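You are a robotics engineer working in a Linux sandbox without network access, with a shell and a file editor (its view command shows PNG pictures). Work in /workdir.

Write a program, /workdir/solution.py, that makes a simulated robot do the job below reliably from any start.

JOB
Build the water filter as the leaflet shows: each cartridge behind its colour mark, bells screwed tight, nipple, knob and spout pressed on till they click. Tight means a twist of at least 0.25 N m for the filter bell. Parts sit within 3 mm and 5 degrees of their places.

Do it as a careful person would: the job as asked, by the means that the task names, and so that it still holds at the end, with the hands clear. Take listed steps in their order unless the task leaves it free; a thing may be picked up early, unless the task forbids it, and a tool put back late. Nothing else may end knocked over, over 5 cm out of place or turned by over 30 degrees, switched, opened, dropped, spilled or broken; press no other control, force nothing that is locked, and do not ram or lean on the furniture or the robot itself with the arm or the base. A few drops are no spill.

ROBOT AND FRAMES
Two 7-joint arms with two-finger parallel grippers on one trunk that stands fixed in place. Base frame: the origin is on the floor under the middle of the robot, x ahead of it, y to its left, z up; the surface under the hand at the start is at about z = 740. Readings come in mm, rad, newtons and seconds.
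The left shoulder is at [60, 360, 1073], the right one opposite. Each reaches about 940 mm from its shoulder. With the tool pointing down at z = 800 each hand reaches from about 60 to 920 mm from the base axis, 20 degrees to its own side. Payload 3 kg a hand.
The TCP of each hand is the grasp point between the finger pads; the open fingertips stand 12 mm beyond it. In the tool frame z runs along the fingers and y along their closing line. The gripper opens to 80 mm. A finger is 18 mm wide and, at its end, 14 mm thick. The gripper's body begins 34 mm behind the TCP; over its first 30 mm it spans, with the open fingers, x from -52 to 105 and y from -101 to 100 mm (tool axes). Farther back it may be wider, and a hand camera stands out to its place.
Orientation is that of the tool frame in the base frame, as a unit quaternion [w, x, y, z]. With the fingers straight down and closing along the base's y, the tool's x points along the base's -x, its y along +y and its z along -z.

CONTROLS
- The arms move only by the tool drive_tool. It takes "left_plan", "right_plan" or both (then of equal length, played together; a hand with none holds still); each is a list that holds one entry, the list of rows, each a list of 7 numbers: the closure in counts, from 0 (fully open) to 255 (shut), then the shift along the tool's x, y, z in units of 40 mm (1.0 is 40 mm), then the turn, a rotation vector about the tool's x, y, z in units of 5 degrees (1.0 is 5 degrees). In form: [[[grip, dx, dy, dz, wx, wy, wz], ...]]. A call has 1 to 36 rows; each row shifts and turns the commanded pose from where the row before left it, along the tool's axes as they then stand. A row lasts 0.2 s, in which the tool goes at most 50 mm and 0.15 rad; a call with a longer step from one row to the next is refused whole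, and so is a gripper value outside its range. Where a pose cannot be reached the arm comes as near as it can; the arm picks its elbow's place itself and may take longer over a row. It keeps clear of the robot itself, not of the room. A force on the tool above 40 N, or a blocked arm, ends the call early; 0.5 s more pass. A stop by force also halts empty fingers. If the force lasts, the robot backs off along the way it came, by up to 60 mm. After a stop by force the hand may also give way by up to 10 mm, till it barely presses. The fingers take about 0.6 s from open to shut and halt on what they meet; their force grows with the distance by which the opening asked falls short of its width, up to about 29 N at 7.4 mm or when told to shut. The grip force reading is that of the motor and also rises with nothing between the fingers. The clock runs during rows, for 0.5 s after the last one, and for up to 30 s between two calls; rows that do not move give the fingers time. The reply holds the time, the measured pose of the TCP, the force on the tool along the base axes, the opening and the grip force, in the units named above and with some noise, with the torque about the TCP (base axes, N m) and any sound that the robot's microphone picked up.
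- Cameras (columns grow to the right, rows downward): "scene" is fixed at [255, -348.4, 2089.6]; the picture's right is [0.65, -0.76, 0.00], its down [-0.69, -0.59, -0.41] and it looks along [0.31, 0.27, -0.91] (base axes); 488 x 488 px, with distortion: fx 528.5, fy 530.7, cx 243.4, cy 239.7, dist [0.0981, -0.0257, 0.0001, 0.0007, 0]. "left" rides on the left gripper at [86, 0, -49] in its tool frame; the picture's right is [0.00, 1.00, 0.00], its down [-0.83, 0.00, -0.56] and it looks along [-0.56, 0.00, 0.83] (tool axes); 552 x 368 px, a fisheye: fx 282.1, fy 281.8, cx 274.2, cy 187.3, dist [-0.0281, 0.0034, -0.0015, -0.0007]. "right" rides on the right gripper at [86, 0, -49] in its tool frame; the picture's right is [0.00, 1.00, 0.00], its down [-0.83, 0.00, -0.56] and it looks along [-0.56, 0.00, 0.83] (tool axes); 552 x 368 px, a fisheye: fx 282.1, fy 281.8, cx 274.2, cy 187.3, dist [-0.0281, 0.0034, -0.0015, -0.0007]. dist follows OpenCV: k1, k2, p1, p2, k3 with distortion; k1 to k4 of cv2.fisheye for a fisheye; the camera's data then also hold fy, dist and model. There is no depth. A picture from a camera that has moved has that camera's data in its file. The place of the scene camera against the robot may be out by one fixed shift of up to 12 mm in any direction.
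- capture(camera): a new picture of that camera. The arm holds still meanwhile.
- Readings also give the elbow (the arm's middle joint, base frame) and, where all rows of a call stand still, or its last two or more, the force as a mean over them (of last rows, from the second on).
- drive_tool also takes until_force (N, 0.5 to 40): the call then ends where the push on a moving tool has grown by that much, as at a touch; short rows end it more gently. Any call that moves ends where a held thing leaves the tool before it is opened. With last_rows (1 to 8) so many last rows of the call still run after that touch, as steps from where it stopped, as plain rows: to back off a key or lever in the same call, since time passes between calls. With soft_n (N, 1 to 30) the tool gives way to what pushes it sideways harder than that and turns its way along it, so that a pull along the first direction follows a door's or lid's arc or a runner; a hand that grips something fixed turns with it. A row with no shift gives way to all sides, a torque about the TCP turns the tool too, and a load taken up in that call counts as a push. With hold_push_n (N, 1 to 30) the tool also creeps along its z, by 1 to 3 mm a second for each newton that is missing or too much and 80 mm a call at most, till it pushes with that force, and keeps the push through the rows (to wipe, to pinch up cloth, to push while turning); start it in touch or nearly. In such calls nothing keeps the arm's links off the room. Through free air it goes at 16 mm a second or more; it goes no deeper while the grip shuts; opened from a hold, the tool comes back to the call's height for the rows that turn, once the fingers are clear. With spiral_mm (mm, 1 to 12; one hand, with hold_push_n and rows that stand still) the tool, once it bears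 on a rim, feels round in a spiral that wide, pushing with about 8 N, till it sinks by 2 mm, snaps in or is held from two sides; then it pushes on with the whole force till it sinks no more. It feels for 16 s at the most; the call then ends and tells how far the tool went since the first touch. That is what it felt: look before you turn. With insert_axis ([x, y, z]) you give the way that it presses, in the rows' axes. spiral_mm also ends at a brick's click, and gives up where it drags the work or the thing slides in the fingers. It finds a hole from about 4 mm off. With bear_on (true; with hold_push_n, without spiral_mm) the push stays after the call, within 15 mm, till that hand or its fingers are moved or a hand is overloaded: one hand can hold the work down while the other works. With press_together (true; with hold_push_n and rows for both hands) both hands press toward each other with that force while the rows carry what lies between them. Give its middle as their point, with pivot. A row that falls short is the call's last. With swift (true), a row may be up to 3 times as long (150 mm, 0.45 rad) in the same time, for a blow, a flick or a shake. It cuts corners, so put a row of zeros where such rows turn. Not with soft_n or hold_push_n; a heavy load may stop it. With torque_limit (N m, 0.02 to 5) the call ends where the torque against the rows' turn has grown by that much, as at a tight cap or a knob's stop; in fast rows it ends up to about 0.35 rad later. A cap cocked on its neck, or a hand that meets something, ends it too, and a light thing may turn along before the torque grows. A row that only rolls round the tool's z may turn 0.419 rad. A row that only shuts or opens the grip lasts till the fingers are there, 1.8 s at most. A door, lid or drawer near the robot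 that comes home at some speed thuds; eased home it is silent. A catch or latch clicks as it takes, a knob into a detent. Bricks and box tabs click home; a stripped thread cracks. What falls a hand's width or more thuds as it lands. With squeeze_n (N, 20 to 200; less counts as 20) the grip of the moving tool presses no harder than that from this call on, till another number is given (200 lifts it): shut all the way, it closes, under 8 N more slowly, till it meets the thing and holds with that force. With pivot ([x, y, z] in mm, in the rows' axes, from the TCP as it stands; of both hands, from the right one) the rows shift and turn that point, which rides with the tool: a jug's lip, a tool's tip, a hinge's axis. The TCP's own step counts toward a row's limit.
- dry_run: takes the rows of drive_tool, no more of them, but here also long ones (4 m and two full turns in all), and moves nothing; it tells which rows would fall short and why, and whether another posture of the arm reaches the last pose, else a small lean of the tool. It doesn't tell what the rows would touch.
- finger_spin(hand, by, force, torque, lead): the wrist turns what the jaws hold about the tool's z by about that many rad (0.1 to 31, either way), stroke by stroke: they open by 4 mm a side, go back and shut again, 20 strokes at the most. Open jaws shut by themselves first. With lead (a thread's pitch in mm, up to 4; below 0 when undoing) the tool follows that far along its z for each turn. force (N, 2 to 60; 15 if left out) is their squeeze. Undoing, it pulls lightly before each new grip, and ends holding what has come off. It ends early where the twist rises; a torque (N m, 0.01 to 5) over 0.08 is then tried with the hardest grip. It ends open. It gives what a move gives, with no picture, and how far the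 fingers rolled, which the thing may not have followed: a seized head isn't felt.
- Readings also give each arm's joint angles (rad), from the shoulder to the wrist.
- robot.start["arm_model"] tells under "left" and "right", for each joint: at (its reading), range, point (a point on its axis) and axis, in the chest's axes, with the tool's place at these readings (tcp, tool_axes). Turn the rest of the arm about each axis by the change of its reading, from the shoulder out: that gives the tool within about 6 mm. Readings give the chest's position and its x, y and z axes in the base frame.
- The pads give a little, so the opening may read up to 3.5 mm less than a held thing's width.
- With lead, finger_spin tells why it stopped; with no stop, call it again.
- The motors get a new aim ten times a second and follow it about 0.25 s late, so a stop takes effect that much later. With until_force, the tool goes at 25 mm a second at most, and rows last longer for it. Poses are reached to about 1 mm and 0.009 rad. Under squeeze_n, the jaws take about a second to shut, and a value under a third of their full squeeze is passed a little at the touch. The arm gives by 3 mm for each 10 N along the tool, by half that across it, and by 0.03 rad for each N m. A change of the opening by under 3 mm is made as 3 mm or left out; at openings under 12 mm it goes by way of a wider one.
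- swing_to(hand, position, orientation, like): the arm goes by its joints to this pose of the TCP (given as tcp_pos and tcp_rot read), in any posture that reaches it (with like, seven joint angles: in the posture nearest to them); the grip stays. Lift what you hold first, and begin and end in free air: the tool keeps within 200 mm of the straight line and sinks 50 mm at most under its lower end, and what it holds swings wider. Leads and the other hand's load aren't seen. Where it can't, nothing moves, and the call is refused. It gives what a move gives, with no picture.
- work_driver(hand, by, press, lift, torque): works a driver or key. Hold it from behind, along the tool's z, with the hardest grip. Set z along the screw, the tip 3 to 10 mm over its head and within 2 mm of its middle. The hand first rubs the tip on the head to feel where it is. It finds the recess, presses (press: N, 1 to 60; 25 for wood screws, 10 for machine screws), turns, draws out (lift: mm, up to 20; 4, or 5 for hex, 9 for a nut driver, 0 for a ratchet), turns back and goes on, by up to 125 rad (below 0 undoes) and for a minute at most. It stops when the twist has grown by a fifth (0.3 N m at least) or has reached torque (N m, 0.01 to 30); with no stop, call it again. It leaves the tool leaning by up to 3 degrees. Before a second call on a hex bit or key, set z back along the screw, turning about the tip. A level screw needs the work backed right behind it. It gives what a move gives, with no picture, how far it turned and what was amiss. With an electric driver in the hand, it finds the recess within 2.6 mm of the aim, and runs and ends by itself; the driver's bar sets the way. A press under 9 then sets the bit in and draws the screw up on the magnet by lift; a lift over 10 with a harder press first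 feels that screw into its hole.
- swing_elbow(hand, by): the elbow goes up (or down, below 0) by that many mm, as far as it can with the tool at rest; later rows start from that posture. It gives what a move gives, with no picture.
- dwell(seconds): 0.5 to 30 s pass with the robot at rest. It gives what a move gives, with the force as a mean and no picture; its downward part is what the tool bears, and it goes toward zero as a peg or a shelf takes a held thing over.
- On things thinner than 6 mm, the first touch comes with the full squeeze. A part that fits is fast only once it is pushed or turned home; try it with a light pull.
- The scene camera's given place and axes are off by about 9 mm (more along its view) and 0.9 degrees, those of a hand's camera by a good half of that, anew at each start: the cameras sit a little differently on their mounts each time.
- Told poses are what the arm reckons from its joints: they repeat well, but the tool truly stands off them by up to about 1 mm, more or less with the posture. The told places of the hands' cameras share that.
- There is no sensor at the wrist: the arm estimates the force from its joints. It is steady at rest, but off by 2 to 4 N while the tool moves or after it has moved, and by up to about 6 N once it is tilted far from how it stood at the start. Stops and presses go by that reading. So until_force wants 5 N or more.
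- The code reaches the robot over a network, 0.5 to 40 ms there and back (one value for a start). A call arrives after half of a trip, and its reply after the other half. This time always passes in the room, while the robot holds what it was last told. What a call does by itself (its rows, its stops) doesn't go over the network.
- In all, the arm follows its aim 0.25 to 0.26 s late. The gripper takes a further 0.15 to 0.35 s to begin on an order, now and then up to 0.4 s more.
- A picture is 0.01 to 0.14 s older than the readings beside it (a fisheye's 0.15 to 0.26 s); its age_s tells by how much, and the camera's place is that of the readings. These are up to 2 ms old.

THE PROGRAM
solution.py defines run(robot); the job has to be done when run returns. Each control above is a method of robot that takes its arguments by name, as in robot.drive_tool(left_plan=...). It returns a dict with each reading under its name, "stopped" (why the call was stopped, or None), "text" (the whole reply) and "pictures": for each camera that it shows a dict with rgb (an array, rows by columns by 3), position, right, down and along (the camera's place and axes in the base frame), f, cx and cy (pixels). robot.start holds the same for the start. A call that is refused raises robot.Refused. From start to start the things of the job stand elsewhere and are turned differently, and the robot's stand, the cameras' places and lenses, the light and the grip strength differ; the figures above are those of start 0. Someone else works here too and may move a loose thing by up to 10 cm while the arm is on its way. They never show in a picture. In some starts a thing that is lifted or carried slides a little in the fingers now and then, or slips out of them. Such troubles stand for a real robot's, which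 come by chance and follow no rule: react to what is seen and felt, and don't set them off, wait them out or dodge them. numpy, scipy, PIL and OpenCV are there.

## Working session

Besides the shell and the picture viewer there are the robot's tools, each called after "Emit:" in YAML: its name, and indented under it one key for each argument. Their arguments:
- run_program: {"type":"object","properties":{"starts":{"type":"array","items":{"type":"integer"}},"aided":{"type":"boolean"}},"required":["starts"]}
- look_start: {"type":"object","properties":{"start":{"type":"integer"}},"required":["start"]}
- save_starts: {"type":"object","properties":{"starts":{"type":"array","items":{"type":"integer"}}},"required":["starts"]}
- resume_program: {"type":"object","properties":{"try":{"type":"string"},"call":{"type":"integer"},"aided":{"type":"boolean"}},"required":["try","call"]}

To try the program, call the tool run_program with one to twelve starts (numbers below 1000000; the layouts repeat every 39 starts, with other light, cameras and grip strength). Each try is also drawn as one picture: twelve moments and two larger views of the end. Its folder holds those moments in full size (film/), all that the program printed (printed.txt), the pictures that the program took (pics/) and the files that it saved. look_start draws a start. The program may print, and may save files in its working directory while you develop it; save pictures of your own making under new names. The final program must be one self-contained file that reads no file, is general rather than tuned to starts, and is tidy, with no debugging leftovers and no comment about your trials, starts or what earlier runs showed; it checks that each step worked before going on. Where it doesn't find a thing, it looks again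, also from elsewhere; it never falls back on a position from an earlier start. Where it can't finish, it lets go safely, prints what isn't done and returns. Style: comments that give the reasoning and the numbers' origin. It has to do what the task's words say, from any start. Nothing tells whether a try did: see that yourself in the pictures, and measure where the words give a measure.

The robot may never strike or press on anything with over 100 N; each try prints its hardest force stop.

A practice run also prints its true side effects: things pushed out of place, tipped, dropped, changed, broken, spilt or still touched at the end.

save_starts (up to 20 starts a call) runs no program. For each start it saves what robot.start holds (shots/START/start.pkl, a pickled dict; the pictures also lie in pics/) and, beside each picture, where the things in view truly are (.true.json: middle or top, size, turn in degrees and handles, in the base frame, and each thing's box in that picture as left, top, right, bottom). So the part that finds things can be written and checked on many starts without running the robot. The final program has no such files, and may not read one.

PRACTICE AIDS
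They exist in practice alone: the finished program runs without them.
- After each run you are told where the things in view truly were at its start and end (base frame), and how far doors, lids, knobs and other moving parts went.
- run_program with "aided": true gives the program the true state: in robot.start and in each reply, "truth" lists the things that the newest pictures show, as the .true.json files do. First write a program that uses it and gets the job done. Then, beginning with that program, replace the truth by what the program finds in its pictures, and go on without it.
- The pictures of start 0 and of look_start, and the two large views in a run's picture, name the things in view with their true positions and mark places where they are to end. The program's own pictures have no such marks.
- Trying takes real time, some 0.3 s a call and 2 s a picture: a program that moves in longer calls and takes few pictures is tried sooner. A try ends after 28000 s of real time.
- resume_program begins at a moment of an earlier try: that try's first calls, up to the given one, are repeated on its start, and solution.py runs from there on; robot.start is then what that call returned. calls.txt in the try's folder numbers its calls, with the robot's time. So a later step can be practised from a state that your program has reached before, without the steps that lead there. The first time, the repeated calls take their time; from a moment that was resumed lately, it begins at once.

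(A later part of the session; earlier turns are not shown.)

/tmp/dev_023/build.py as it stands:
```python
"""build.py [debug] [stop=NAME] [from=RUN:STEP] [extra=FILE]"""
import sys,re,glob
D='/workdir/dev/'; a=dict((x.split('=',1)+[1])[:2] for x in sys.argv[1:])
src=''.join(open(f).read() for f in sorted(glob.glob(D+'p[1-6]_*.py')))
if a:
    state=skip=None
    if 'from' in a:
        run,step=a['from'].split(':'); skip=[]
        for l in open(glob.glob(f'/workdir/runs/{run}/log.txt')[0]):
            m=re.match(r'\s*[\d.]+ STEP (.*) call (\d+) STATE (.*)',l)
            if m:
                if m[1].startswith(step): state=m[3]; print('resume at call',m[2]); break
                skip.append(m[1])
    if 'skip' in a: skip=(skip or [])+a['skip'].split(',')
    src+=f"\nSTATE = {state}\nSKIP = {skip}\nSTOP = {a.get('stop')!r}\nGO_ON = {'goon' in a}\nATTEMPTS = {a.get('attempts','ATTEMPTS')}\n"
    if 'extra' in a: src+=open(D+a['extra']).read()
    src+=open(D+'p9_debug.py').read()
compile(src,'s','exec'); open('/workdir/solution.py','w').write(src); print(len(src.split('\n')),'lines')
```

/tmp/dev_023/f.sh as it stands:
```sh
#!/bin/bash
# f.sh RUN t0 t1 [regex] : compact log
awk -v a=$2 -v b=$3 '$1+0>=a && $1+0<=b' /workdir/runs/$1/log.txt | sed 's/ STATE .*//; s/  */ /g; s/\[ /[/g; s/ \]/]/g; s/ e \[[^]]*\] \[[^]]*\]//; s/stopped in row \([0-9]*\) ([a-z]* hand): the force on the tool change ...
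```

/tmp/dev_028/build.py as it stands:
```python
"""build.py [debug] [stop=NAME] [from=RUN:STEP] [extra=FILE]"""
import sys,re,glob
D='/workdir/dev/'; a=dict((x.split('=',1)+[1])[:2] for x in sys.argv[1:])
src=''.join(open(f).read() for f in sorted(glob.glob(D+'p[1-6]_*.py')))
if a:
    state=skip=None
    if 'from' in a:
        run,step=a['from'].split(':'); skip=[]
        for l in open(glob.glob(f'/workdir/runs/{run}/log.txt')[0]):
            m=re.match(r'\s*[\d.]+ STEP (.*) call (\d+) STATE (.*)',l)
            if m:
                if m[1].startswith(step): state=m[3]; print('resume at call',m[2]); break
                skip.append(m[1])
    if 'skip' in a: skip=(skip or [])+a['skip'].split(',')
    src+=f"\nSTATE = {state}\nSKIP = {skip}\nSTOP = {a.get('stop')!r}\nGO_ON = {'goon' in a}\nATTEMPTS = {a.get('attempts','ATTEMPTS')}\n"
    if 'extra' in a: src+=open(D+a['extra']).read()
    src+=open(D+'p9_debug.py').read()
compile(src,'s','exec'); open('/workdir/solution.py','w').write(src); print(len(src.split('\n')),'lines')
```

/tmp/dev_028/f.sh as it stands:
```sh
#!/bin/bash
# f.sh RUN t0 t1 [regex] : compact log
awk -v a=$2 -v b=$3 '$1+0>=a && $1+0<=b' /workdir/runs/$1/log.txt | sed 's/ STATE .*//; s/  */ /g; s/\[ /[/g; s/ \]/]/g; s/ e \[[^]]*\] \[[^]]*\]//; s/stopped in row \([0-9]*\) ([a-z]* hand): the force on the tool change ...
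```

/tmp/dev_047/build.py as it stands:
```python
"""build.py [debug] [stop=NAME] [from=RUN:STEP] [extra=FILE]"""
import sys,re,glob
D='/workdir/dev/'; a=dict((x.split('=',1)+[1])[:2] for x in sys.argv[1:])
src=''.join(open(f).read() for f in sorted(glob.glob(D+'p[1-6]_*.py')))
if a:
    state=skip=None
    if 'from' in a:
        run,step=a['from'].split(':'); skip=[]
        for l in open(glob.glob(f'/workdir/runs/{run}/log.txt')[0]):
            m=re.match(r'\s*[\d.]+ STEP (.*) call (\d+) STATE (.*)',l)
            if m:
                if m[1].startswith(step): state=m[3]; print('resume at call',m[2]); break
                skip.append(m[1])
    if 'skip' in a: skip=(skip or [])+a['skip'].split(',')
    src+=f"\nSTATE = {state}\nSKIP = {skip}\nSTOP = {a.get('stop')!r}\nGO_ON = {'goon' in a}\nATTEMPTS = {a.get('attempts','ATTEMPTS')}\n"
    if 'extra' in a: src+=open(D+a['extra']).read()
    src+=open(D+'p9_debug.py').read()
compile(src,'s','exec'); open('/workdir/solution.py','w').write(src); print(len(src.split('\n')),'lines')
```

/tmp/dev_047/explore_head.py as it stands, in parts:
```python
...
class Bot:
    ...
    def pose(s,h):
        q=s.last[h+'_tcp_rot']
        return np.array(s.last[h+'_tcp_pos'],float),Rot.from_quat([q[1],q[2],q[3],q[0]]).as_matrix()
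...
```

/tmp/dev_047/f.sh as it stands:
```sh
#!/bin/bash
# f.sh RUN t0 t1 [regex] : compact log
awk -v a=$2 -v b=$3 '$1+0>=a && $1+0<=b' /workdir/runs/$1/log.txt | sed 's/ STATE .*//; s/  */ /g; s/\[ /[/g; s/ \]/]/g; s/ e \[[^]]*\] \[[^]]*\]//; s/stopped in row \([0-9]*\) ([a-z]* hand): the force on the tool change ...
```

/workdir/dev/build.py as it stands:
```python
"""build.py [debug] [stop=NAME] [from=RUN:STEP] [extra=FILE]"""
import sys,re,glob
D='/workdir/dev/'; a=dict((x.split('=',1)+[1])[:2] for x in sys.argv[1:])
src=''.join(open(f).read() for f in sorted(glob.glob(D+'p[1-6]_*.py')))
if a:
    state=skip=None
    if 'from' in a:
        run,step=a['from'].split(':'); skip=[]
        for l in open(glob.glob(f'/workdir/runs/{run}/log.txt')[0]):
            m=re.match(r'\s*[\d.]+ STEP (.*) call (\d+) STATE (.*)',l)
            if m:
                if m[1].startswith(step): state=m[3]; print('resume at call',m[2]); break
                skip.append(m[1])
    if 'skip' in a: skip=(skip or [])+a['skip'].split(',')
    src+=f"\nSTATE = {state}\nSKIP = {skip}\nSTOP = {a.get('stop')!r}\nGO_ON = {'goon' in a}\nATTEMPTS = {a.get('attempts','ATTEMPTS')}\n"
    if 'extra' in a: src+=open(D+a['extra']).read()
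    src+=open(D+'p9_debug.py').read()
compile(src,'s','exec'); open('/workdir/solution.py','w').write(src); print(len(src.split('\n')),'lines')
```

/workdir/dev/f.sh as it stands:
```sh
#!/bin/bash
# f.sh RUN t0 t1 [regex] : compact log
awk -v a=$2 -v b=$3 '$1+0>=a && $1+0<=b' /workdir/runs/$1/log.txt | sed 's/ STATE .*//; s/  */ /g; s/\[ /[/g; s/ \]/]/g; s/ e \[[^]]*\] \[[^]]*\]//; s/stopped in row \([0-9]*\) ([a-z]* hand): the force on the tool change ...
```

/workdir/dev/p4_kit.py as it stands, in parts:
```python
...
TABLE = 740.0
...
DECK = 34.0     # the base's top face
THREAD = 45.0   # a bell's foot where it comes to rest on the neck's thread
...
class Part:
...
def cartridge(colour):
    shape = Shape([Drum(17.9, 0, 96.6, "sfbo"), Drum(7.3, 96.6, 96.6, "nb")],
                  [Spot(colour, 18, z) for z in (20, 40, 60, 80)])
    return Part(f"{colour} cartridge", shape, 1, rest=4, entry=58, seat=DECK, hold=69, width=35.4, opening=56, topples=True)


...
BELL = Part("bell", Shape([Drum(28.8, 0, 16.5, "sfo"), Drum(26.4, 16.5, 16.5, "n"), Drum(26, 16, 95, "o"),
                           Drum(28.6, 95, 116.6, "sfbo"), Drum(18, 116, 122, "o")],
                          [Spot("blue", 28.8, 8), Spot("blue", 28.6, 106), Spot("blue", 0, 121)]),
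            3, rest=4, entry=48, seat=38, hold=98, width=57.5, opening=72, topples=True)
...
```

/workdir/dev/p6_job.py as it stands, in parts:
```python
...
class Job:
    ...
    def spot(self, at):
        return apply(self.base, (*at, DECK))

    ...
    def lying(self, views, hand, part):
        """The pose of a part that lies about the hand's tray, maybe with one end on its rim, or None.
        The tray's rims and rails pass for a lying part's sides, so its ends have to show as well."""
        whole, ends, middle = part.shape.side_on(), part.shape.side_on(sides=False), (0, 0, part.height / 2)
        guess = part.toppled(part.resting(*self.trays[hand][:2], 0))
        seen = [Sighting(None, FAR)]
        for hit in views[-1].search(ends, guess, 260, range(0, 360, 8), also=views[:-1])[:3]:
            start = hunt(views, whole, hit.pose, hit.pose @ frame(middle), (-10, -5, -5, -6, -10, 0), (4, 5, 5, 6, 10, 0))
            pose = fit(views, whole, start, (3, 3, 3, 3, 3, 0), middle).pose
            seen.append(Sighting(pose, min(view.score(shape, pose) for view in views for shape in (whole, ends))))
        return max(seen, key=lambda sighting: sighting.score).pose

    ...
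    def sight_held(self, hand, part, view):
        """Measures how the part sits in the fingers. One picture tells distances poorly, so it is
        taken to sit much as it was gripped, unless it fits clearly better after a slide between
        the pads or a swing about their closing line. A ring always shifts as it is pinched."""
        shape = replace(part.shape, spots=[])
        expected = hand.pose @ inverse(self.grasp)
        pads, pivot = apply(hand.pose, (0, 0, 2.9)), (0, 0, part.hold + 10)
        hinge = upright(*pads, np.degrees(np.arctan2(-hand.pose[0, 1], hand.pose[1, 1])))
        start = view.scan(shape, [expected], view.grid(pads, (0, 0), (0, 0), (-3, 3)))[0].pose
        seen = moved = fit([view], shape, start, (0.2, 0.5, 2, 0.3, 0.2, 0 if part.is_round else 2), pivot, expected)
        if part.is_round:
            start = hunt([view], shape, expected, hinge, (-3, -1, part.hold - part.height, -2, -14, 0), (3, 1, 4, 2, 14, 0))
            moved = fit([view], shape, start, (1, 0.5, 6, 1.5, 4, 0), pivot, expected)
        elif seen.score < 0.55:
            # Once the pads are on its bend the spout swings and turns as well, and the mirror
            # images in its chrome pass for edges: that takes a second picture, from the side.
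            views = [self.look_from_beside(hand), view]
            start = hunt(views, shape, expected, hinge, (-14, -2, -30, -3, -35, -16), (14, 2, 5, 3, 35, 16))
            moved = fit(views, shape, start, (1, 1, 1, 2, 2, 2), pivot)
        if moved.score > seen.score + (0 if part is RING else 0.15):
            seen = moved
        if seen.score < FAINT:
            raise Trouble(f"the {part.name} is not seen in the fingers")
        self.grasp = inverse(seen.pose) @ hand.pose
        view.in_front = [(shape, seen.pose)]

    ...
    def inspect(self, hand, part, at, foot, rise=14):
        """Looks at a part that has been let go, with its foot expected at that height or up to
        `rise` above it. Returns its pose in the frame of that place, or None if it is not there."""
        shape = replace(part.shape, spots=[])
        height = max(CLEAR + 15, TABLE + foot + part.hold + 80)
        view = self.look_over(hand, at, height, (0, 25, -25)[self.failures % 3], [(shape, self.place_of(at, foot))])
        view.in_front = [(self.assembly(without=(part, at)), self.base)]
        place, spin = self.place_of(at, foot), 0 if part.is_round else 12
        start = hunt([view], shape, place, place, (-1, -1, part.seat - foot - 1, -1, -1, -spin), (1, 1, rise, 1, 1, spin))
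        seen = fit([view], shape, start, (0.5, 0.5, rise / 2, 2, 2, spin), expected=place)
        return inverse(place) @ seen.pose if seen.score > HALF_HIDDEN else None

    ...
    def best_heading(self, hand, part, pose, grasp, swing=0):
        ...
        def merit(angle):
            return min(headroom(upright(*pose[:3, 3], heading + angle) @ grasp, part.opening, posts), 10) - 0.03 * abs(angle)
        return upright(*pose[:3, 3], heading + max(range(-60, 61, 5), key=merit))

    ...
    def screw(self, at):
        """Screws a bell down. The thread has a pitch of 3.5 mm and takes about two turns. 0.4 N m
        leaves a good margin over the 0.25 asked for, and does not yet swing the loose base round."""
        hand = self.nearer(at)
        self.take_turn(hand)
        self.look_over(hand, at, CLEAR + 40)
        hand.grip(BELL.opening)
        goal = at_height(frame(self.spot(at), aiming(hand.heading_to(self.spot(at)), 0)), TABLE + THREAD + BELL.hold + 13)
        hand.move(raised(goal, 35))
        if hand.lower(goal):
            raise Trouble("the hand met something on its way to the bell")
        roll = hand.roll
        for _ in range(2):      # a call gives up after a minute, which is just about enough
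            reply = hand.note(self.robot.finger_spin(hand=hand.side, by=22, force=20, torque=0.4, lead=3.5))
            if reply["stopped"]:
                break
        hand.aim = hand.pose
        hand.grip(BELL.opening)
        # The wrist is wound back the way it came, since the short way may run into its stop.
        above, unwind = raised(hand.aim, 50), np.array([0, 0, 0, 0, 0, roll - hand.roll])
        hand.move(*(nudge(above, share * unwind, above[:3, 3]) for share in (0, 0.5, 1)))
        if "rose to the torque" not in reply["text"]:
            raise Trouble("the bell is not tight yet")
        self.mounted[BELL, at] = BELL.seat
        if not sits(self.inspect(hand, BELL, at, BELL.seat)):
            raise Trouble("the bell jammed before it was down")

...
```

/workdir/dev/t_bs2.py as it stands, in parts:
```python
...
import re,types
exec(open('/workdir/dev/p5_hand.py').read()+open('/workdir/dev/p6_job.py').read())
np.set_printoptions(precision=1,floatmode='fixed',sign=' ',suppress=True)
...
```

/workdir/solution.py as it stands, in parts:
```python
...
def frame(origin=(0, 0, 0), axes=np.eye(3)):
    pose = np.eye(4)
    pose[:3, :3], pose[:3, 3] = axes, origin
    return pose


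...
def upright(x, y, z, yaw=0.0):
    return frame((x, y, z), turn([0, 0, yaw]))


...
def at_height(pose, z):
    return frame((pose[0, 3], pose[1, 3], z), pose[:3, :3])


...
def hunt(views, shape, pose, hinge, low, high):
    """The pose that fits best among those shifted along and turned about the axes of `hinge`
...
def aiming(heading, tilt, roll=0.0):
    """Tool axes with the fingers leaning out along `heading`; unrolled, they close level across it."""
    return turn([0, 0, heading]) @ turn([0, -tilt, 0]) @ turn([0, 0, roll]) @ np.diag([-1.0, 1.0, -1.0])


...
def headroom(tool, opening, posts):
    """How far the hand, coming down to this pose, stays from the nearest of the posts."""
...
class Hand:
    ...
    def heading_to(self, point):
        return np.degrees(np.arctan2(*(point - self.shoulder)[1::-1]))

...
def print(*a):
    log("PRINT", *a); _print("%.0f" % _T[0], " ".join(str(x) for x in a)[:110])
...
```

Emit:
run_program:
  starts: [1088,1091,1094,1096,1093,1097]
  aided: true

```text
start 1088: the program ran to its end; ended at 451 s after 202 calls; force stops 0; side effects: none; picture: runs/050_start1088/film.png
truly, at the start (base frame, mm): filter base middle [710.0, 30.0, 769.0], turned -90.0 degrees; seal ring middle [642.0, 439.0, 754.0], turned -98.0 degrees; sediment cartridge middle [817.0, 327.0, 792.0], turned -98.0 degrees; seal ring middle [630.0, 352.0, 754.0], turned -98.0 degrees; carbon cartridge middle [805.0, 240.0, 792.0], turned -98.0 degrees; seal ring middle [619.0, 265.0, 754.0], turned -98.0 degrees; ceramic cartridge middle [829.0, 414.0, 792.0], turned -98.0 degrees; filter bell middle [809.0, -216.0, 804.0], turned -96.0 degrees; filter bell middle [799.0, -303.0, 804.0], turned -96.0 degrees; filter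 bell middle [790.0, -391.0, 804.0], turned -96.0 degrees; hose nipple middle [718.0, 270.0, 770.0], turned -98.0 degrees; swan spout middle [639.0, -338.0, 817.0], turned -6.0 degrees; tap knob middle [633.0, -215.0, 755.0], turned -96.0 degrees; aluminium tray middle [728.0, 339.0, 749.0], turned -98.0 degrees; baking tray middle [715.0, -294.0, 749.0], turned -96.0 degrees
truly, at the end (base frame, mm): filter base middle [711.0, 30.0, 769.0], turned -90.0 degrees; seal ring middle [642.0, 439.0, 754.0], turned -98.0 degrees; sediment cartridge middle [817.0, 327.0, 792.0], turned -98.0 degrees; seal ring middle [630.0, 352.0, 754.0], turned -98.0 degrees; carbon cartridge middle [805.0, 240.0, 792.0], turned -98.0 degrees; seal ring middle [619.0, 265.0, 754.0], turned -98.0 degrees; ceramic cartridge middle [829.0, 414.0, 792.0], turned -98.0 degrees; filter bell middle [735.0, 30.0, 845.0], turned -72.0 degrees; filter bell middle [736.0, -56.0, 845.0], turned 87.0 degrees; filter bell middle [735.0, 116.0, 845.0], turned -58.0 degrees; hose nipple middle [718.0, 270.0, 770.0], turned -98.0 degrees; swan spout middle [640.0, -338.0, 817.0], turned -6.0 degrees; tap knob middle [633.0, -215.0, 755.0], turned -96.0 degrees; filter leaflet middle [1006.0, 16.0, 873.0], turned -90.0 degrees; baking tray middle [715.0, -294.0, 749.0], turned -96.0 degrees; aluminium tray middle [728.0, 339.0, 749.0], turned -98.0 degrees
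72 setting on bell 1: toppled on purpose
214 setting on bell 3: no bell is in view
263 setting on bell 3: the right hand was stopped in row 5 (right hand): the held thing left the tool; the command
363 setting on bell 3: the right hand was stopped in row 5 (right hand): the held thing left the tool; the command
407 setting on bell 3: the bell is not where it was seen
end 451 s, 202 calls

start 1091: the program ran to its end; ended at 345 s after 171 calls; force stops 0; side effects: none; picture: runs/050_start1091/film.png
truly, at the start (base frame, mm): filter base middle [666.0, -125.0, 769.0], turned -94.0 degrees; seal ring middle [611.0, 297.0, 754.0], turned -97.0 degrees; sediment cartridge middle [787.0, 186.0, 792.0], turned -97.0 degrees; seal ring middle [601.0, 209.0, 754.0], turned -97.0 degrees; carbon cartridge middle [776.0, 99.0, 792.0], turned -97.0 degrees; seal ring middle [590.0, 122.0, 754.0], turned -97.0 degrees; ceramic cartridge middle [798.0, 274.0, 792.0], turned -97.0 degrees; filter bell middle [775.0, -337.0, 804.0], turned -90.0 degrees; filter bell middle [775.0, -425.0, 804.0], turned -90.0 degrees; filter bell middle [775.0, -513.0, 804.0], turned -90.0 degrees; hose nipple middle [689.0, 128.0, 770.0], turned -97.0 degrees; swan spout middle [620.0, -477.0, 817.0], turned 0.0 degrees; tap knob middle [600.0, -355.0, 755.0], turned -90.0 degrees; aluminium tray middle [698.0, 197.0, 749.0], turned -97.0 degrees; baking tray middle [690.0, -425.0, 749.0], turned -90.0 degrees
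truly, at the end (base frame, mm): filter base middle [666.0, -126.0, 769.0], turned -94.0 degrees; seal ring middle [611.0, 297.0, 754.0], turned -97.0 degrees; sediment cartridge middle [787.0, 186.0, 792.0], turned -97.0 degrees; seal ring middle [601.0, 209.0, 754.0], turned -97.0 degrees; carbon cartridge middle [776.0, 99.0, 792.0], turned -97.0 degrees; seal ring middle [590.0, 122.0, 754.0], turned -97.0 degrees; ceramic cartridge middle [798.0, 274.0, 792.0], turned -97.0 degrees; filter bell middle [696.0, -42.0, 845.0], turned -65.0 degrees; filter bell middle [683.0, -213.0, 845.0], turned 146.0 degrees; filter bell middle [690.0, -127.0, 845.0], turned -48.0 degrees; hose nipple middle [689.0, 128.0, 770.0], turned -97.0 degrees; swan spout middle [620.0, -477.0, 817.0], turned 0.0 degrees; tap knob middle [600.0, -355.0, 755.0], turned -90.0 degrees; baking tray middle [690.0, -425.0, 749.0], turned -90.0 degrees; filter leaflet middle [956.0, -134.0, 873.0], turned -90.0 degrees; aluminium tray middle [698.0, 197.0, 749.0], turned -97.0 degrees
67 setting on bell 1: toppled on purpose
191 setting on bell 3: no bell is in view
235 setting on bell 3: the right hand was stopped in row 4 (right hand): the held thing left the tool; the command
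end 346 s, 171 calls

start 1094: the program ran to its end; ended at 321 s after 155 calls; force stops 0; side effects: none; picture: runs/050_start1094/film.png
truly, at the start (base frame, mm): filter base middle [671.0, 21.0, 769.0], turned -89.0 degrees; seal ring middle [607.0, 451.0, 754.0], turned -100.0 degrees; sediment cartridge middle [777.0, 333.0, 792.0], turned -100.0 degrees; seal ring middle [592.0, 364.0, 754.0], turned -100.0 degrees; carbon cartridge middle [762.0, 246.0, 792.0], turned -100.0 degrees; seal ring middle [577.0, 277.0, 754.0], turned -100.0 degrees; ceramic cartridge middle [792.0, 419.0, 792.0], turned -100.0 degrees; filter bell middle [752.0, -200.0, 804.0], turned -92.0 degrees; filter bell middle [748.0, -288.0, 804.0], turned -92.0 degrees; filter bell middle [745.0, -375.0, 804.0], turned -92.0 degrees; hose nipple middle [677.0, 279.0, 770.0], turned -100.0 degrees; swan spout middle [591.0, -333.0, 817.0], turned -2.0 degrees; tap knob middle [576.0, -211.0, 755.0], turned -92.0 degrees; baking tray middle [663.0, -284.0, 749.0], turned -92.0 degrees; aluminium tray middle [688.0, 348.0, 749.0], turned -100.0 degrees
truly, at the end (base frame, mm): filter base middle [671.0, 21.0, 769.0], turned -89.0 degrees; seal ring middle [607.0, 451.0, 754.0], turned -100.0 degrees; sediment cartridge middle [777.0, 333.0, 792.0], turned -100.0 degrees; seal ring middle [592.0, 364.0, 754.0], turned -100.0 degrees; carbon cartridge middle [762.0, 246.0, 792.0], turned -100.0 degrees; seal ring middle [577.0, 277.0, 754.0], turned -100.0 degrees; ceramic cartridge middle [792.0, 419.0, 792.0], turned -100.0 degrees; filter bell middle [695.0, 21.0, 845.0], turned -70.0 degrees; filter bell middle [696.0, -65.0, 845.0], turned 149.0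 degrees; filter bell middle [693.0, 107.0, 845.0], turned -54.0 degrees; hose nipple middle [677.0, 279.0, 770.0], turned -100.0 degrees; swan spout middle [591.0, -333.0, 817.0], turned -2.0 degrees; tap knob middle [576.0, -211.0, 755.0], turned -92.0 degrees; filter leaflet middle [956.0, 16.0, 873.0], turned -90.0 degrees; baking tray middle [663.0, -284.0, 749.0], turned -92.0 degrees; aluminium tray middle [688.0, 348.0, 749.0], turned -100.0 degrees
67 setting on bell 1: the right hand fell short of its goal
202 setting on bell 3: no bell is in view
end 321 s, 155 calls

start 1096: the program ran to its end; ended at 326 s after 156 calls; force stops 0; side effects: none; picture: runs/050_start1096/film.png
truly, at the start (base frame, mm): filter base middle [726.0, -24.0, 769.0], turned -92.0 degrees; seal ring middle [662.0, 391.0, 754.0], turned -102.0 degrees; sediment cartridge middle [828.0, 265.0, 792.0], turned -102.0 degrees; seal ring middle [644.0, 304.0, 754.0], turned -102.0 degrees; carbon cartridge middle [810.0, 179.0, 792.0], turned -102.0 degrees; seal ring middle [626.0, 218.0, 754.0], turned -102.0 degrees; ceramic cartridge middle [846.0, 351.0, 792.0], turned -102.0 degrees; filter bell middle [819.0, -260.0, 804.0], turned -91.0 degrees; filter bell middle [816.0, -348.0, 804.0], turned -91.0 degrees; filter bell middle [814.0, -436.0, 804.0], turned -91.0 degrees; hose nipple middle [725.0, 216.0, 770.0], turned -102.0 degrees; swan spout middle [660.0, -396.0, 817.0], turned -1.0 degrees; tap knob middle [643.0, -273.0, 755.0], turned -91.0 degrees; baking tray middle [731.0, -346.0, 749.0], turned -91.0 degrees; aluminium tray middle [740.0, 284.0, 749.0], turned -102.0 degrees
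truly, at the end (base frame, mm): filter base middle [726.0, -24.0, 769.0], turned -92.0 degrees; seal ring middle [662.0, 391.0, 754.0], turned -102.0 degrees; sediment cartridge middle [828.0, 265.0, 792.0], turned -102.0 degrees; seal ring middle [644.0, 304.0, 754.0], turned -102.0 degrees; carbon cartridge middle [810.0, 179.0, 792.0], turned -102.0 degrees; seal ring middle [626.0, 218.0, 754.0], turned -102.0 degrees; ceramic cartridge middle [846.0, 351.0, 792.0], turned -102.0 degrees; filter bell middle [750.0, -25.0, 845.0], turned -64.0 degrees; filter bell middle [748.0, -111.0, 845.0], turned 153.0 degrees; filter bell middle [753.0, 61.0, 845.0], turned -54.0 degrees; hose nipple middle [725.0, 216.0, 770.0], turned -102.0 degrees; swan spout middle [660.0, -396.0, 817.0], turned -1.0 degrees; tap knob middle [643.0, -273.0, 755.0], turned -91.0 degrees; filter leaflet middle [1006.0, -34.0, 873.0], turned -90.0 degrees; baking tray middle [731.0, -346.0, 749.0], turned -91.0 degrees; aluminium tray middle [740.0, 284.0, 749.0], turned -102.0 degrees
69 setting on bell 1: toppled on purpose
205 setting on bell 3: no bell is in view
end 326 s, 156 calls

start 1093: the program ran to its end; ended at 324 s after 156 calls; force stops 0; side effects: none; picture: runs/050_start1093/film.png
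truly, at the start (base frame, mm): filter base middle [648.0, -26.0, 769.0], turned -96.0 degrees; seal ring middle [593.0, 399.0, 754.0], turned -98.0 degrees; sediment cartridge middle [767.0, 286.0, 792.0], turned -98.0 degrees; seal ring middle [581.0, 312.0, 754.0], turned -98.0 degrees; carbon cartridge middle [755.0, 199.0, 792.0], turned -98.0 degrees; seal ring middle [569.0, 224.0, 754.0], turned -98.0 degrees; ceramic cartridge middle [779.0, 373.0, 792.0], turned -98.0 degrees; filter bell middle [771.0, -263.0, 804.0], turned -95.0 degrees; filter bell middle [763.0, -351.0, 804.0], turned -95.0 degrees; filter bell middle [756.0, -439.0, 804.0], turned -95.0 degrees; hose nipple middle [668.0, 229.0, 770.0], turned -98.0 degrees; swan spout middle [604.0, -389.0, 817.0], turned -5.0 degrees; tap knob middle [595.0, -266.0, 755.0], turned -95.0 degrees; aluminium tray middle [678.0, 298.0, 749.0], turned -98.0 degrees; baking tray middle [678.0, -344.0, 749.0], turned -95.0 degrees
truly, at the end (base frame, mm): filter base middle [649.0, -26.0, 769.0], turned -96.0 degrees; seal ring middle [593.0, 399.0, 754.0], turned -98.0 degrees; sediment cartridge middle [767.0, 286.0, 792.0], turned -98.0 degrees; seal ring middle [581.0, 312.0, 754.0], turned -98.0 degrees; carbon cartridge middle [755.0, 199.0, 792.0], turned -98.0 degrees; seal ring middle [569.0, 224.0, 754.0], turned -98.0 degrees; ceramic cartridge middle [779.0, 373.0, 792.0], turned -98.0 degrees; filter bell middle [681.0, 57.0, 845.0], turned -71.0 degrees; filter bell middle [664.0, -114.0, 845.0], turned 156.0 degrees; filter bell middle [672.0, -28.0, 845.0], turned -60.0 degrees; hose nipple middle [668.0, 229.0, 770.0], turned -98.0 degrees; swan spout middle [604.0, -389.0, 817.0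], turned -5.0 degrees; tap knob middle [595.0, -266.0, 755.0], turned -95.0 degrees; baking tray middle [678.0, -344.0, 749.0], turned -95.0 degrees; filter leaflet middle [958.0, -26.0, 873.0], turned -90.0 degrees; aluminium tray middle [678.0, 298.0, 749.0], turned -98.0 degrees
71 setting on bell 1: toppled on purpose
205 setting on bell 3: no bell is in view
end 324 s, 156 calls

start 1097: the program ran to its end; ended at 182 s after 105 calls; force stops 0; side effects: none; picture: runs/050_start1097/film.png
truly, at the start (base frame, mm): filter base middle [709.0, 24.0, 769.0], turned -92.0 degrees; seal ring middle [662.0, 440.0, 754.0], turned -102.0 degrees; sediment cartridge middle [828.0, 315.0, 792.0], turned -102.0 degrees; seal ring middle [644.0, 354.0, 754.0], turned -102.0 degrees; carbon cartridge middle [810.0, 229.0, 792.0], turned -102.0 degrees; seal ring middle [626.0, 268.0, 754.0], turned -102.0 degrees; ceramic cartridge middle [846.0, 401.0, 792.0], turned -102.0 degrees; filter bell middle [825.0, -187.0, 804.0], turned -90.0 degrees; filter bell middle [825.0, -275.0, 804.0], turned -90.0 degrees; filter bell middle [825.0, -363.0, 804.0], turned -90.0 degrees; hose nipple middle [725.0, 265.0, 770.0], turned -102.0 degrees; swan spout middle [670.0, -327.0, 817.0], turned 0.0 degrees; tap knob middle [650.0, -205.0, 755.0], turned -90.0 degrees; aluminium tray middle [740.0, 334.0, 749.0], turned -102.0 degrees; baking tray middle [740.0, -275.0, 749.0], turned -90.0 degrees
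truly, at the end (base frame, mm): filter base middle [709.0, 24.0, 769.0], turned -92.0 degrees; seal ring middle [662.0, 440.0, 754.0], turned -102.0 degrees; sediment cartridge middle [828.0, 315.0, 792.0], turned -102.0 degrees; seal ring middle [644.0, 354.0, 754.0], turned -102.0 degrees; carbon cartridge middle [810.0, 229.0, 792.0], turned -102.0 degrees; seal ring middle [626.0, 268.0, 754.0], turned -102.0 degrees; ceramic cartridge middle [846.0, 401.0, 792.0], turned -102.0 degrees; filter bell middle [735.0, 109.0, 845.0], turned -83.0 degrees; filter bell middle [733.0, 23.0, 845.0], turned -60.0 degrees; filter bell middle [731.0, -63.0, 845.0], turned -56.0 degrees; hose nipple middle [725.0, 265.0, 770.0], turned -102.0 degrees; swan spout middle [670.0, -327.0, 817.0], turned 0.0 degrees; tap knob middle [650.0, -205.0, 755.0], turned -90.0 degrees; baking tray middle [740.0, -275.0, 749.0], turned -90.0 degrees; filter leaflet middle [1006.0, 16.0, 873.0], turned -90.0 degrees; aluminium tray middle [740.0, 334.0, 749.0], turned -102.0 degrees
61 setting on bell 1: the right hand fell short of its goal
end 182 s, 105 calls
```

```bash
cd /workdir; W=170 dev/f.sh 050_start1097 48 66; echo; W=190 dev/f.sh 050_start1088 245 266;  echo; W=190 dev/f.sh 050_start1088 345 410; echo;  W=190 dev/f.sh 050_start1091 220 238
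```

```text
 51.5 #28 r [825. -275. 854.4] hd32 tl12 F [0.32, -0.5, -0.01] o 72.1 g 0.0 
 51.5 fit bell v29 sc 0.81 [825.21 -274.39 743.92] lean [-0. -0.] yaw 31.4 vs exp [-0.18 0.23 -0.08] [-0. -0. -0.] | err [0.21 0.61 -0.08] tilt 0 yaw -90.0
 53.2 #30 r [824.9 -274.8 854.5] hd32 tl12 F [-0.12, -0.82, 0.29] o 57.1 g 38.8 
 55.1 #31 r [824.8 -275.1 878.9] hd32 tl12 F [0.35, -0.41, -2.17] o 57.1 g 38.7 
 55.1 TOPPLE -18.18373122134158
 56.4 #32 r [836.6 -279.1 875.6] hd30 tl15 F [0.5, -0.4, -2.1] o 57.1 g 38.7 ['right hand out of reach, approached as far as the arm can: row 4 (row 4: the arm is stretch
 58.1 #33 r [836.9 -279.8 857.8] hd30 tl15 F [0.0, -1.4, 0.4] o 57.1 g 38.5 ["TOUCH row 6
 59.2 #34 r [836.9 -279.8 857.7] hd30 tl15 F [-0.33, -1.11, 0.54] o 72.1 g 0.1 
 60.1 #35 r [835.8 -279.2 918.] hd30 tl15 F [-0.5, -1.3, 0.4] o 72.1 g 0.0 ['right hand out of reach, approached as far as the arm can: row 2 (row 2: the arm is stretched
 60.9 #36 r [833.1 -279.5 941.2] hd30 tl15 F [-0.1, -1.0, -1.1] o 72.1 g 0.0 ['right hand out of reach, approached as far as the arm can: row 1 (row 1: the arm is stretch
 60.9 PRINT setting on bell 1: the right hand fell short of its goal
 62.0 #37 r [833.4 -279.5 941.3] hd30 tl14 F [0.54, -0.67, 0.29] o 79.9 g 0.1 
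 65.0 #38 r [559.1 -375.8 1060.3] hd0 tl0 F [-0.36, -0.67, 0.09] o 79.9 g 0.0 

 247.8 #109 r [540.6 -209.4 1059.9] hd-0 tl0 F [-0.91, -1.3, -0.05] o 71.9 g 0.0 
 250.7 #110 r [780.9 -322.3 859.1] hd-20 tl0 F [0.08, -0.1, -1.21] o 71.9 g 0.1 
 250.7 fit bell v111 sc 0.59 [689.78 -290.34 774.95] lean [53.64 -20.11] yaw 160.2 vs exp [-0.33 0.48 -0.21] [0. -0. 0.] | err [8.95 -2.4 0.52] tilt 90 yaw -111.0
 252.1 #112 r [789.5 -328.1 842.9] hd-21 tl0 F [-1.37, -0.47, -1.47] o 71.9 g 0.1 
 255.6 #113 r [789.8 -328.1 778.3] hd-21 tl0 F [-0.16, -0.48, 0.54] o 71.9 g 0.0 
 255.6 fit bell v114 sc 0.57 [689.64 -292.11 775.48] lean [53.64 -20.11] yaw 160.2 vs exp [-0.53 -0.12 0.17] [-0. -0. 0.] | err [8.81 -4.17 1.05] tilt 90 yaw -111.0
 257.4 #115 r [789.6 -327.6 778.1] hd-21 tl0 F [0.22, -1.36, 0.37] o 56.8 g 35.7 
 258.9 #116 r [789.8 -328.3 976.5] hd-21 tl0 F [-1.3, -2.1, -0.9] o 17.2 g 0.1 ['stopped in row 5 (right hand): the held thing left the tool; the commanded pose is now the measured one']
 260.0 #117 r [789.7 -328.1 989.8] hd-21 tl0 F [-0.48, -0.61, -0.64] o 0.0 g 27.7 
 262.6 #118 r [480.2 -380.1 1060.2] hd-0 tl0 F [1.1, -2.5, -1.2] o 0.0 g 27.8 
 262.6 PRINT setting on bell 3: the right hand was stopped in row 5 (right hand): the held thing left the tool; the commanded pose is now the measured one
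 264.0 #119 r [480.1 -380. 1060.1] hd-0 tl0 F [1.04, -2.25, -1.53] o 79.9 g 0.1 
 265.9 #120 r [680.8 -288.2 1059.7] hd0 tl0 F [-0.86, -0.97, -1.56] o 79.9 g 0.0 

 347.3 #153 r [480.3 -380.7 1059.8] hd0 tl0 F [-0.6, -0.7, 0.0] o 72.3 g 0.0 
 348.2 #154 r [480.3 -380.4 1059.9] hd0 tl0 F [-0.69, -0.62, 0.14] o 72.3 g 0.0 
 352.5 #155 r [512.6 -70.6 930.5] hd112 tl0 F [-1.75, 0.04, -0.18] o 72.3 g 0.0 
 352.5 fit bell v156 sc 0.73 [511.27 -70.43 739.96] lean [0. -0.] yaw 112.6 vs exp [0.04 0.57 -0.04] [0. -0. -0.] | err [1.27 -0.43 -0.04] tilt 0 yaw 129.0
 353.7 #157 r [511.8 -70.9 915.2] hd113 tl0 F [0.18, 0.16, 0.16] o 72.3 g 0.0 
 357.5 #158 r [511.3 -69.5 849.3] hd113 tl0 F [-1.98, -0.71, 0.02] o 72.3 g 0.1 
 357.5 fit bell v159 sc 0.69 [511.42 -70.57 739.8] lean [0. -0.] yaw 112.6 vs exp [0.58 -0.4 -0.16] [0. -0. -0.] | err [1.42 -0.57 -0.2] tilt 0 yaw 129.0
 359.2 #160 r [511.5 -69.4 849.4] hd113 tl0 F [-2.24, -0.74, 1.47] o 57.4 g 36.2 
 361.1 #161 r [510.8 -68.7 873.3] hd113 tl0 F [-0.92, 0.26, -2.92] o 57.4 g 36.0 
 362.9 #162 r [512.2 -69.9 1033.1] hd112 tl0 F [-1.0, -1.5, -2.0] o 0.0 g 25.3 ['stopped in row 5 (right hand): the held thing left the tool; the commanded pose is now the measured one']
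 362.9 PRINT setting on bell 3: the right hand was stopped in row 5 (right hand): the held thing left the tool; the commanded pose is now the measured one
 364.2 #163 r [512.2 -70. 1033.2] hd112 tl0 F [-1.16, -1.54, -2.08] o 79.9 g 0.0 
 368.1 #164 r [612.1 -289. 1059.9] hd0 tl0 F [-1.96, 0.16, -1.11] o 79.9 g 0.1 
 369.5 #166 r [681.2 -289.8 1060.] hd0 tl0 F [-1.41, -0.9, -0.84] o 79.9 g 0.1 
 369.5 fit bell v167 sc 0.33 [978.48 -97.18 777.6] lean [40.49 39.65] yaw -137.6 vs exp [0.08 0.97 -0.33] [0.26 0.21 0.] | err [285.87 -85.66 -76.28] tilt 0 yaw -72.0
 369.5 fit bell v167 sc 0.07 [539.97 -77.58 769.5] lean [-40.09 -39.77] yaw -136.1 vs exp [-0.27 -1.21 -1.12] [-0.9 -0.08 -0.] | err [-23.01 -52.22 -20.31] tilt 0 yaw 125.0
 369.5 fit bell v167 sc 0.06 [466.4 -166.12 792.31] lean [35.78 43.58] yaw -127.1 vs exp [-0.99 -0.89 -0.02] [-0.55 0.47 -0.] | err [-17.14 -53.49 -18.37] tilt 0 yaw 125.0
 385.3 #168 r [681.1 -289.8 1060.] hd0 tl0 F [-1.56, -1.32, -1.15] o 79.9 g 0.1 
 387.1 #169 r [541.9 -208.5 1059.2] hd0 tl0 F [-0.79, -1.27, -1.24] o 79.9 g 0.1 
 388.6 #171 r [611.3 -289.7 1060.3] hd-0 tl0 F [-0.81, 0.18, -2.32] o 79.9 g 0.1 
 399.9 #173 r [611.3 -289.8 1060.1] hd-0 tl0 F [-0.53, 0.38, -2.66] o 71.9 g 0.1 
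 402.5 #174 r [519.1 -69.6 934.2] hd-48 tl0 F [0.48, -1.01, -0.27] o 71.9 g 0.1 
 402.5 fit bell v175 sc 0.67 [519.97 -66. 743.96] lean [-0. 0.] yaw -47.7 vs exp [1.56 -0.1 -0.04] [0. -0. 0.] | err [-1.03 1. 3.96] tilt 0 yaw 125.0
 403.7 #176 r [519.8 -66. 918.8] hd-48 tl0 F [-1.66, -0.05, -0.43] o 71.9 g 0.1 
 407.2 #177 r [520.6 -66.3 854.1] hd-47 tl0 F [-1.08, -0.98, -0.47] o 71.9 g 0.0 
 407.2 fit bell v178 sc 0.44 [520.1 -66.16 743.95] lean [-0. 0.] yaw -47.7 vs exp [1.38 0.05 -0.02] [0. -0. 0.] | err [-0.9 0.84 3.95] tilt 0 yaw 125.0
 407.2 PRINT setting on bell 3: the bell is not where it was seen
 408.9 #179 r [519.7 -66. 884.3] hd-47 tl0 F [0.26, -1.07, -3.52] o 71.9 g 0.1 
 409.8 #180 r [519.7 -66. 884.3] hd-47 tl0 F [0.69, -1.03, -3.85] o 79.9 g 0.1 

 220.2 #109 r [471.9 -365.7 1060.2] hd-0 tl0 F [0.49, 0.24, 0.19] o 72.0 g 0.0 
 223.4 #110 r [768.4 -420.6 857.9] hd-13 tl0 F [-1.01, 0.06, -0.45] o 72.0 g 0.0 
 223.4 fit bell v111 sc 0.58 [673.26 -398.88 772.51] lean [55.84 -12.78] yaw 167.5 vs exp [0.45 0.29 0.22] [0. 0. 0.] | err [8.73 -2.27 -1.91] tilt 90 yaw -103.0
 224.6 #112 r [777.5 -422.9 841.2] hd-13 tl0 F [0.61, -0.01, 1.6] o 72.0 g 0.0 
 228.3 #113 r [777.4 -423. 775.8] hd-13 tl0 F [-0.54, 0.62, 1.12] o 72.0 g 0.0 
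 228.3 fit bell v114 sc 0.40 [671.52 -400.47 773.15] lean [55.84 -12.78] yaw 167.5 vs exp [-0.64 0.13 -0.06] [0. -0. 0.] | err [6.99 -3.85 -1.27] tilt 90 yaw -103.0
 230.0 #115 r [777.4 -423. 775.9] hd-13 tl0 F [-0.61, 0.6, 1.02] o 56.8 g 33.9 
 231.6 #116 r [777.7 -423.7 944.2] hd-13 tl0 F [1.1, -0.3, -0.1] o 0.0 g 26.6 ['stopped in row 4 (right hand): the held thing left the tool; the commanded pose is now the measured one']
 232.9 #117 r [777.9 -423.6 990.1] hd-13 tl0 F [0.31, 0.14, 0.66] o 0.0 g 26.9 
 235.4 #118 r [479.9 -379.9 1059.6] hd-0 tl0 F [1.0, 1.2, 1.8] o 0.0 g 26.7 
 235.4 PRINT setting on bell 3: the right hand was stopped in row 4 (right hand): the held thing left the tool; the commanded pose is now the measured one
 236.7 #119 r [480. -380. 1059.5] hd0 tl0 F [0.01, 0.32, 1.62] o 80.0 g 0.0 
```

```bash
cd /workdir; python3 dev/build.py; cp -r dev /tmp/dev_051; awk '{ if (length($0)>120) print FILENAME": "FNR": "length($0) }' solution.py; python3 -m pyflakes solution.py 2>&1 | head; grep -n -i -E "truth|debug|pickle|open\(|trial|earlier|start [0-9]|run [0-9]|TODO" solution.py; python3 - <<'E'
import ast,re
s=open('/workdir/solution.py').read(); t=ast.parse(s)
names=[n.name for n in ast.walk(t) if isinstance(n,(ast.FunctionDef,ast.ClassDef))]+[x.id for n in t.body if isinstance(n,ast.Assign) for tt in n.targets for x in ast.walk(tt) if isinstance(x,ast.Name)]
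print([n for n in names if len(re.findall(r'\b'+n+r'\b',s))<2])
E
```

```text
1243 lines
solution.py: 461: 124
solution.py: 831: 122
solution.py: 859: 124
solution.py: 904: 122
solution.py: 922: 125
solution.py: 1132: 122
python3.13: No module named pyflakes
[]
```

```bash
cd /workdir; python3 - <<'E'
def sub(f,a,b):
    p='/workdir/dev/'+f; s=open(p).read(); assert s.count(a)==1,(f,a); open(p,'w').write(s.replace(a,b))
sub('p4_kit.py','''    return Part(f"{colour} cartridge", shape, 1, rest=4, entry=58, seat=DECK, hold=69, width=35.4, opening=56, topples=True)''',
'''    return Part(f"{colour} cartridge", shape,
                1, rest=4, entry=58, seat=DECK, hold=69, width=35.4, opening=56, topples=True)''')
sub('p6_job.py','''            start = hunt(views, whole, hit.pose, hit.pose @ frame(middle), (-10, -5, -5, -6, -10, 0), (4, 5, 5, 6, 10, 0))
''','''            hinge = hit.pose @ frame(middle)
            start = hunt(views, whole, hit.pose, hinge, (-10, -5, -5, -6, -10, 0), (4, 5, 5, 6, 10, 0))
''')
sub('p6_job.py','''            start = hunt([view], shape, expected, hinge, (-3, -1, part.hold - part.height, -2, -14, 0), (3, 1, 4, 2, 14, 0))
''','''            sunk = part.height - part.hold      # any farther and it would be out of the fingers
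            start = hunt([view], shape, expected, hinge, (-3, -1, -sunk, -2, -14, 0), (3, 1, 4, 2, 14, 0))
''')
sub('p6_job.py','''        start = hunt([view], shape, place, place, (-1, -1, part.seat - foot - 1, -1, -1, -spin), (1, 1, rise, 1, 1, spin))
''','''        low, high = (-1, -1, part.seat - foot - 1, -1, -1, -spin), (1, 1, rise, 1, 1, spin)
        start = hunt([view], shape, place, place, low, high)
''')
sub('p6_job.py','''            return min(headroom(upright(*pose[:3, 3], heading + angle) @ grasp, part.opening, posts), 10) - 0.03 * abs(angle)
''','''            room = headroom(upright(*pose[:3, 3], heading + angle) @ grasp, part.opening, posts)
            return min(room, 10) - 0.03 * abs(angle)
''')
sub('p6_job.py','''        goal = at_height(frame(self.spot(at), aiming(hand.heading_to(self.spot(at)), 0)), TABLE + THREAD + BELL.hold + 13)
''','''        axes = aiming(hand.heading_to(self.spot(at)), 0)
        goal = at_height(frame(self.spot(at), axes), TABLE + THREAD + BELL.hold + 13)
''')
E
python3 dev/build.py; awk '{ if (length($0)>120) print FILENAME": "FNR": "length($0) }' solution.py; rm -rf /tmp/dev_051; cp -r dev /tmp/dev_051; cp solution.py /tmp/solution_051.py
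```

```text
1249 lines
```

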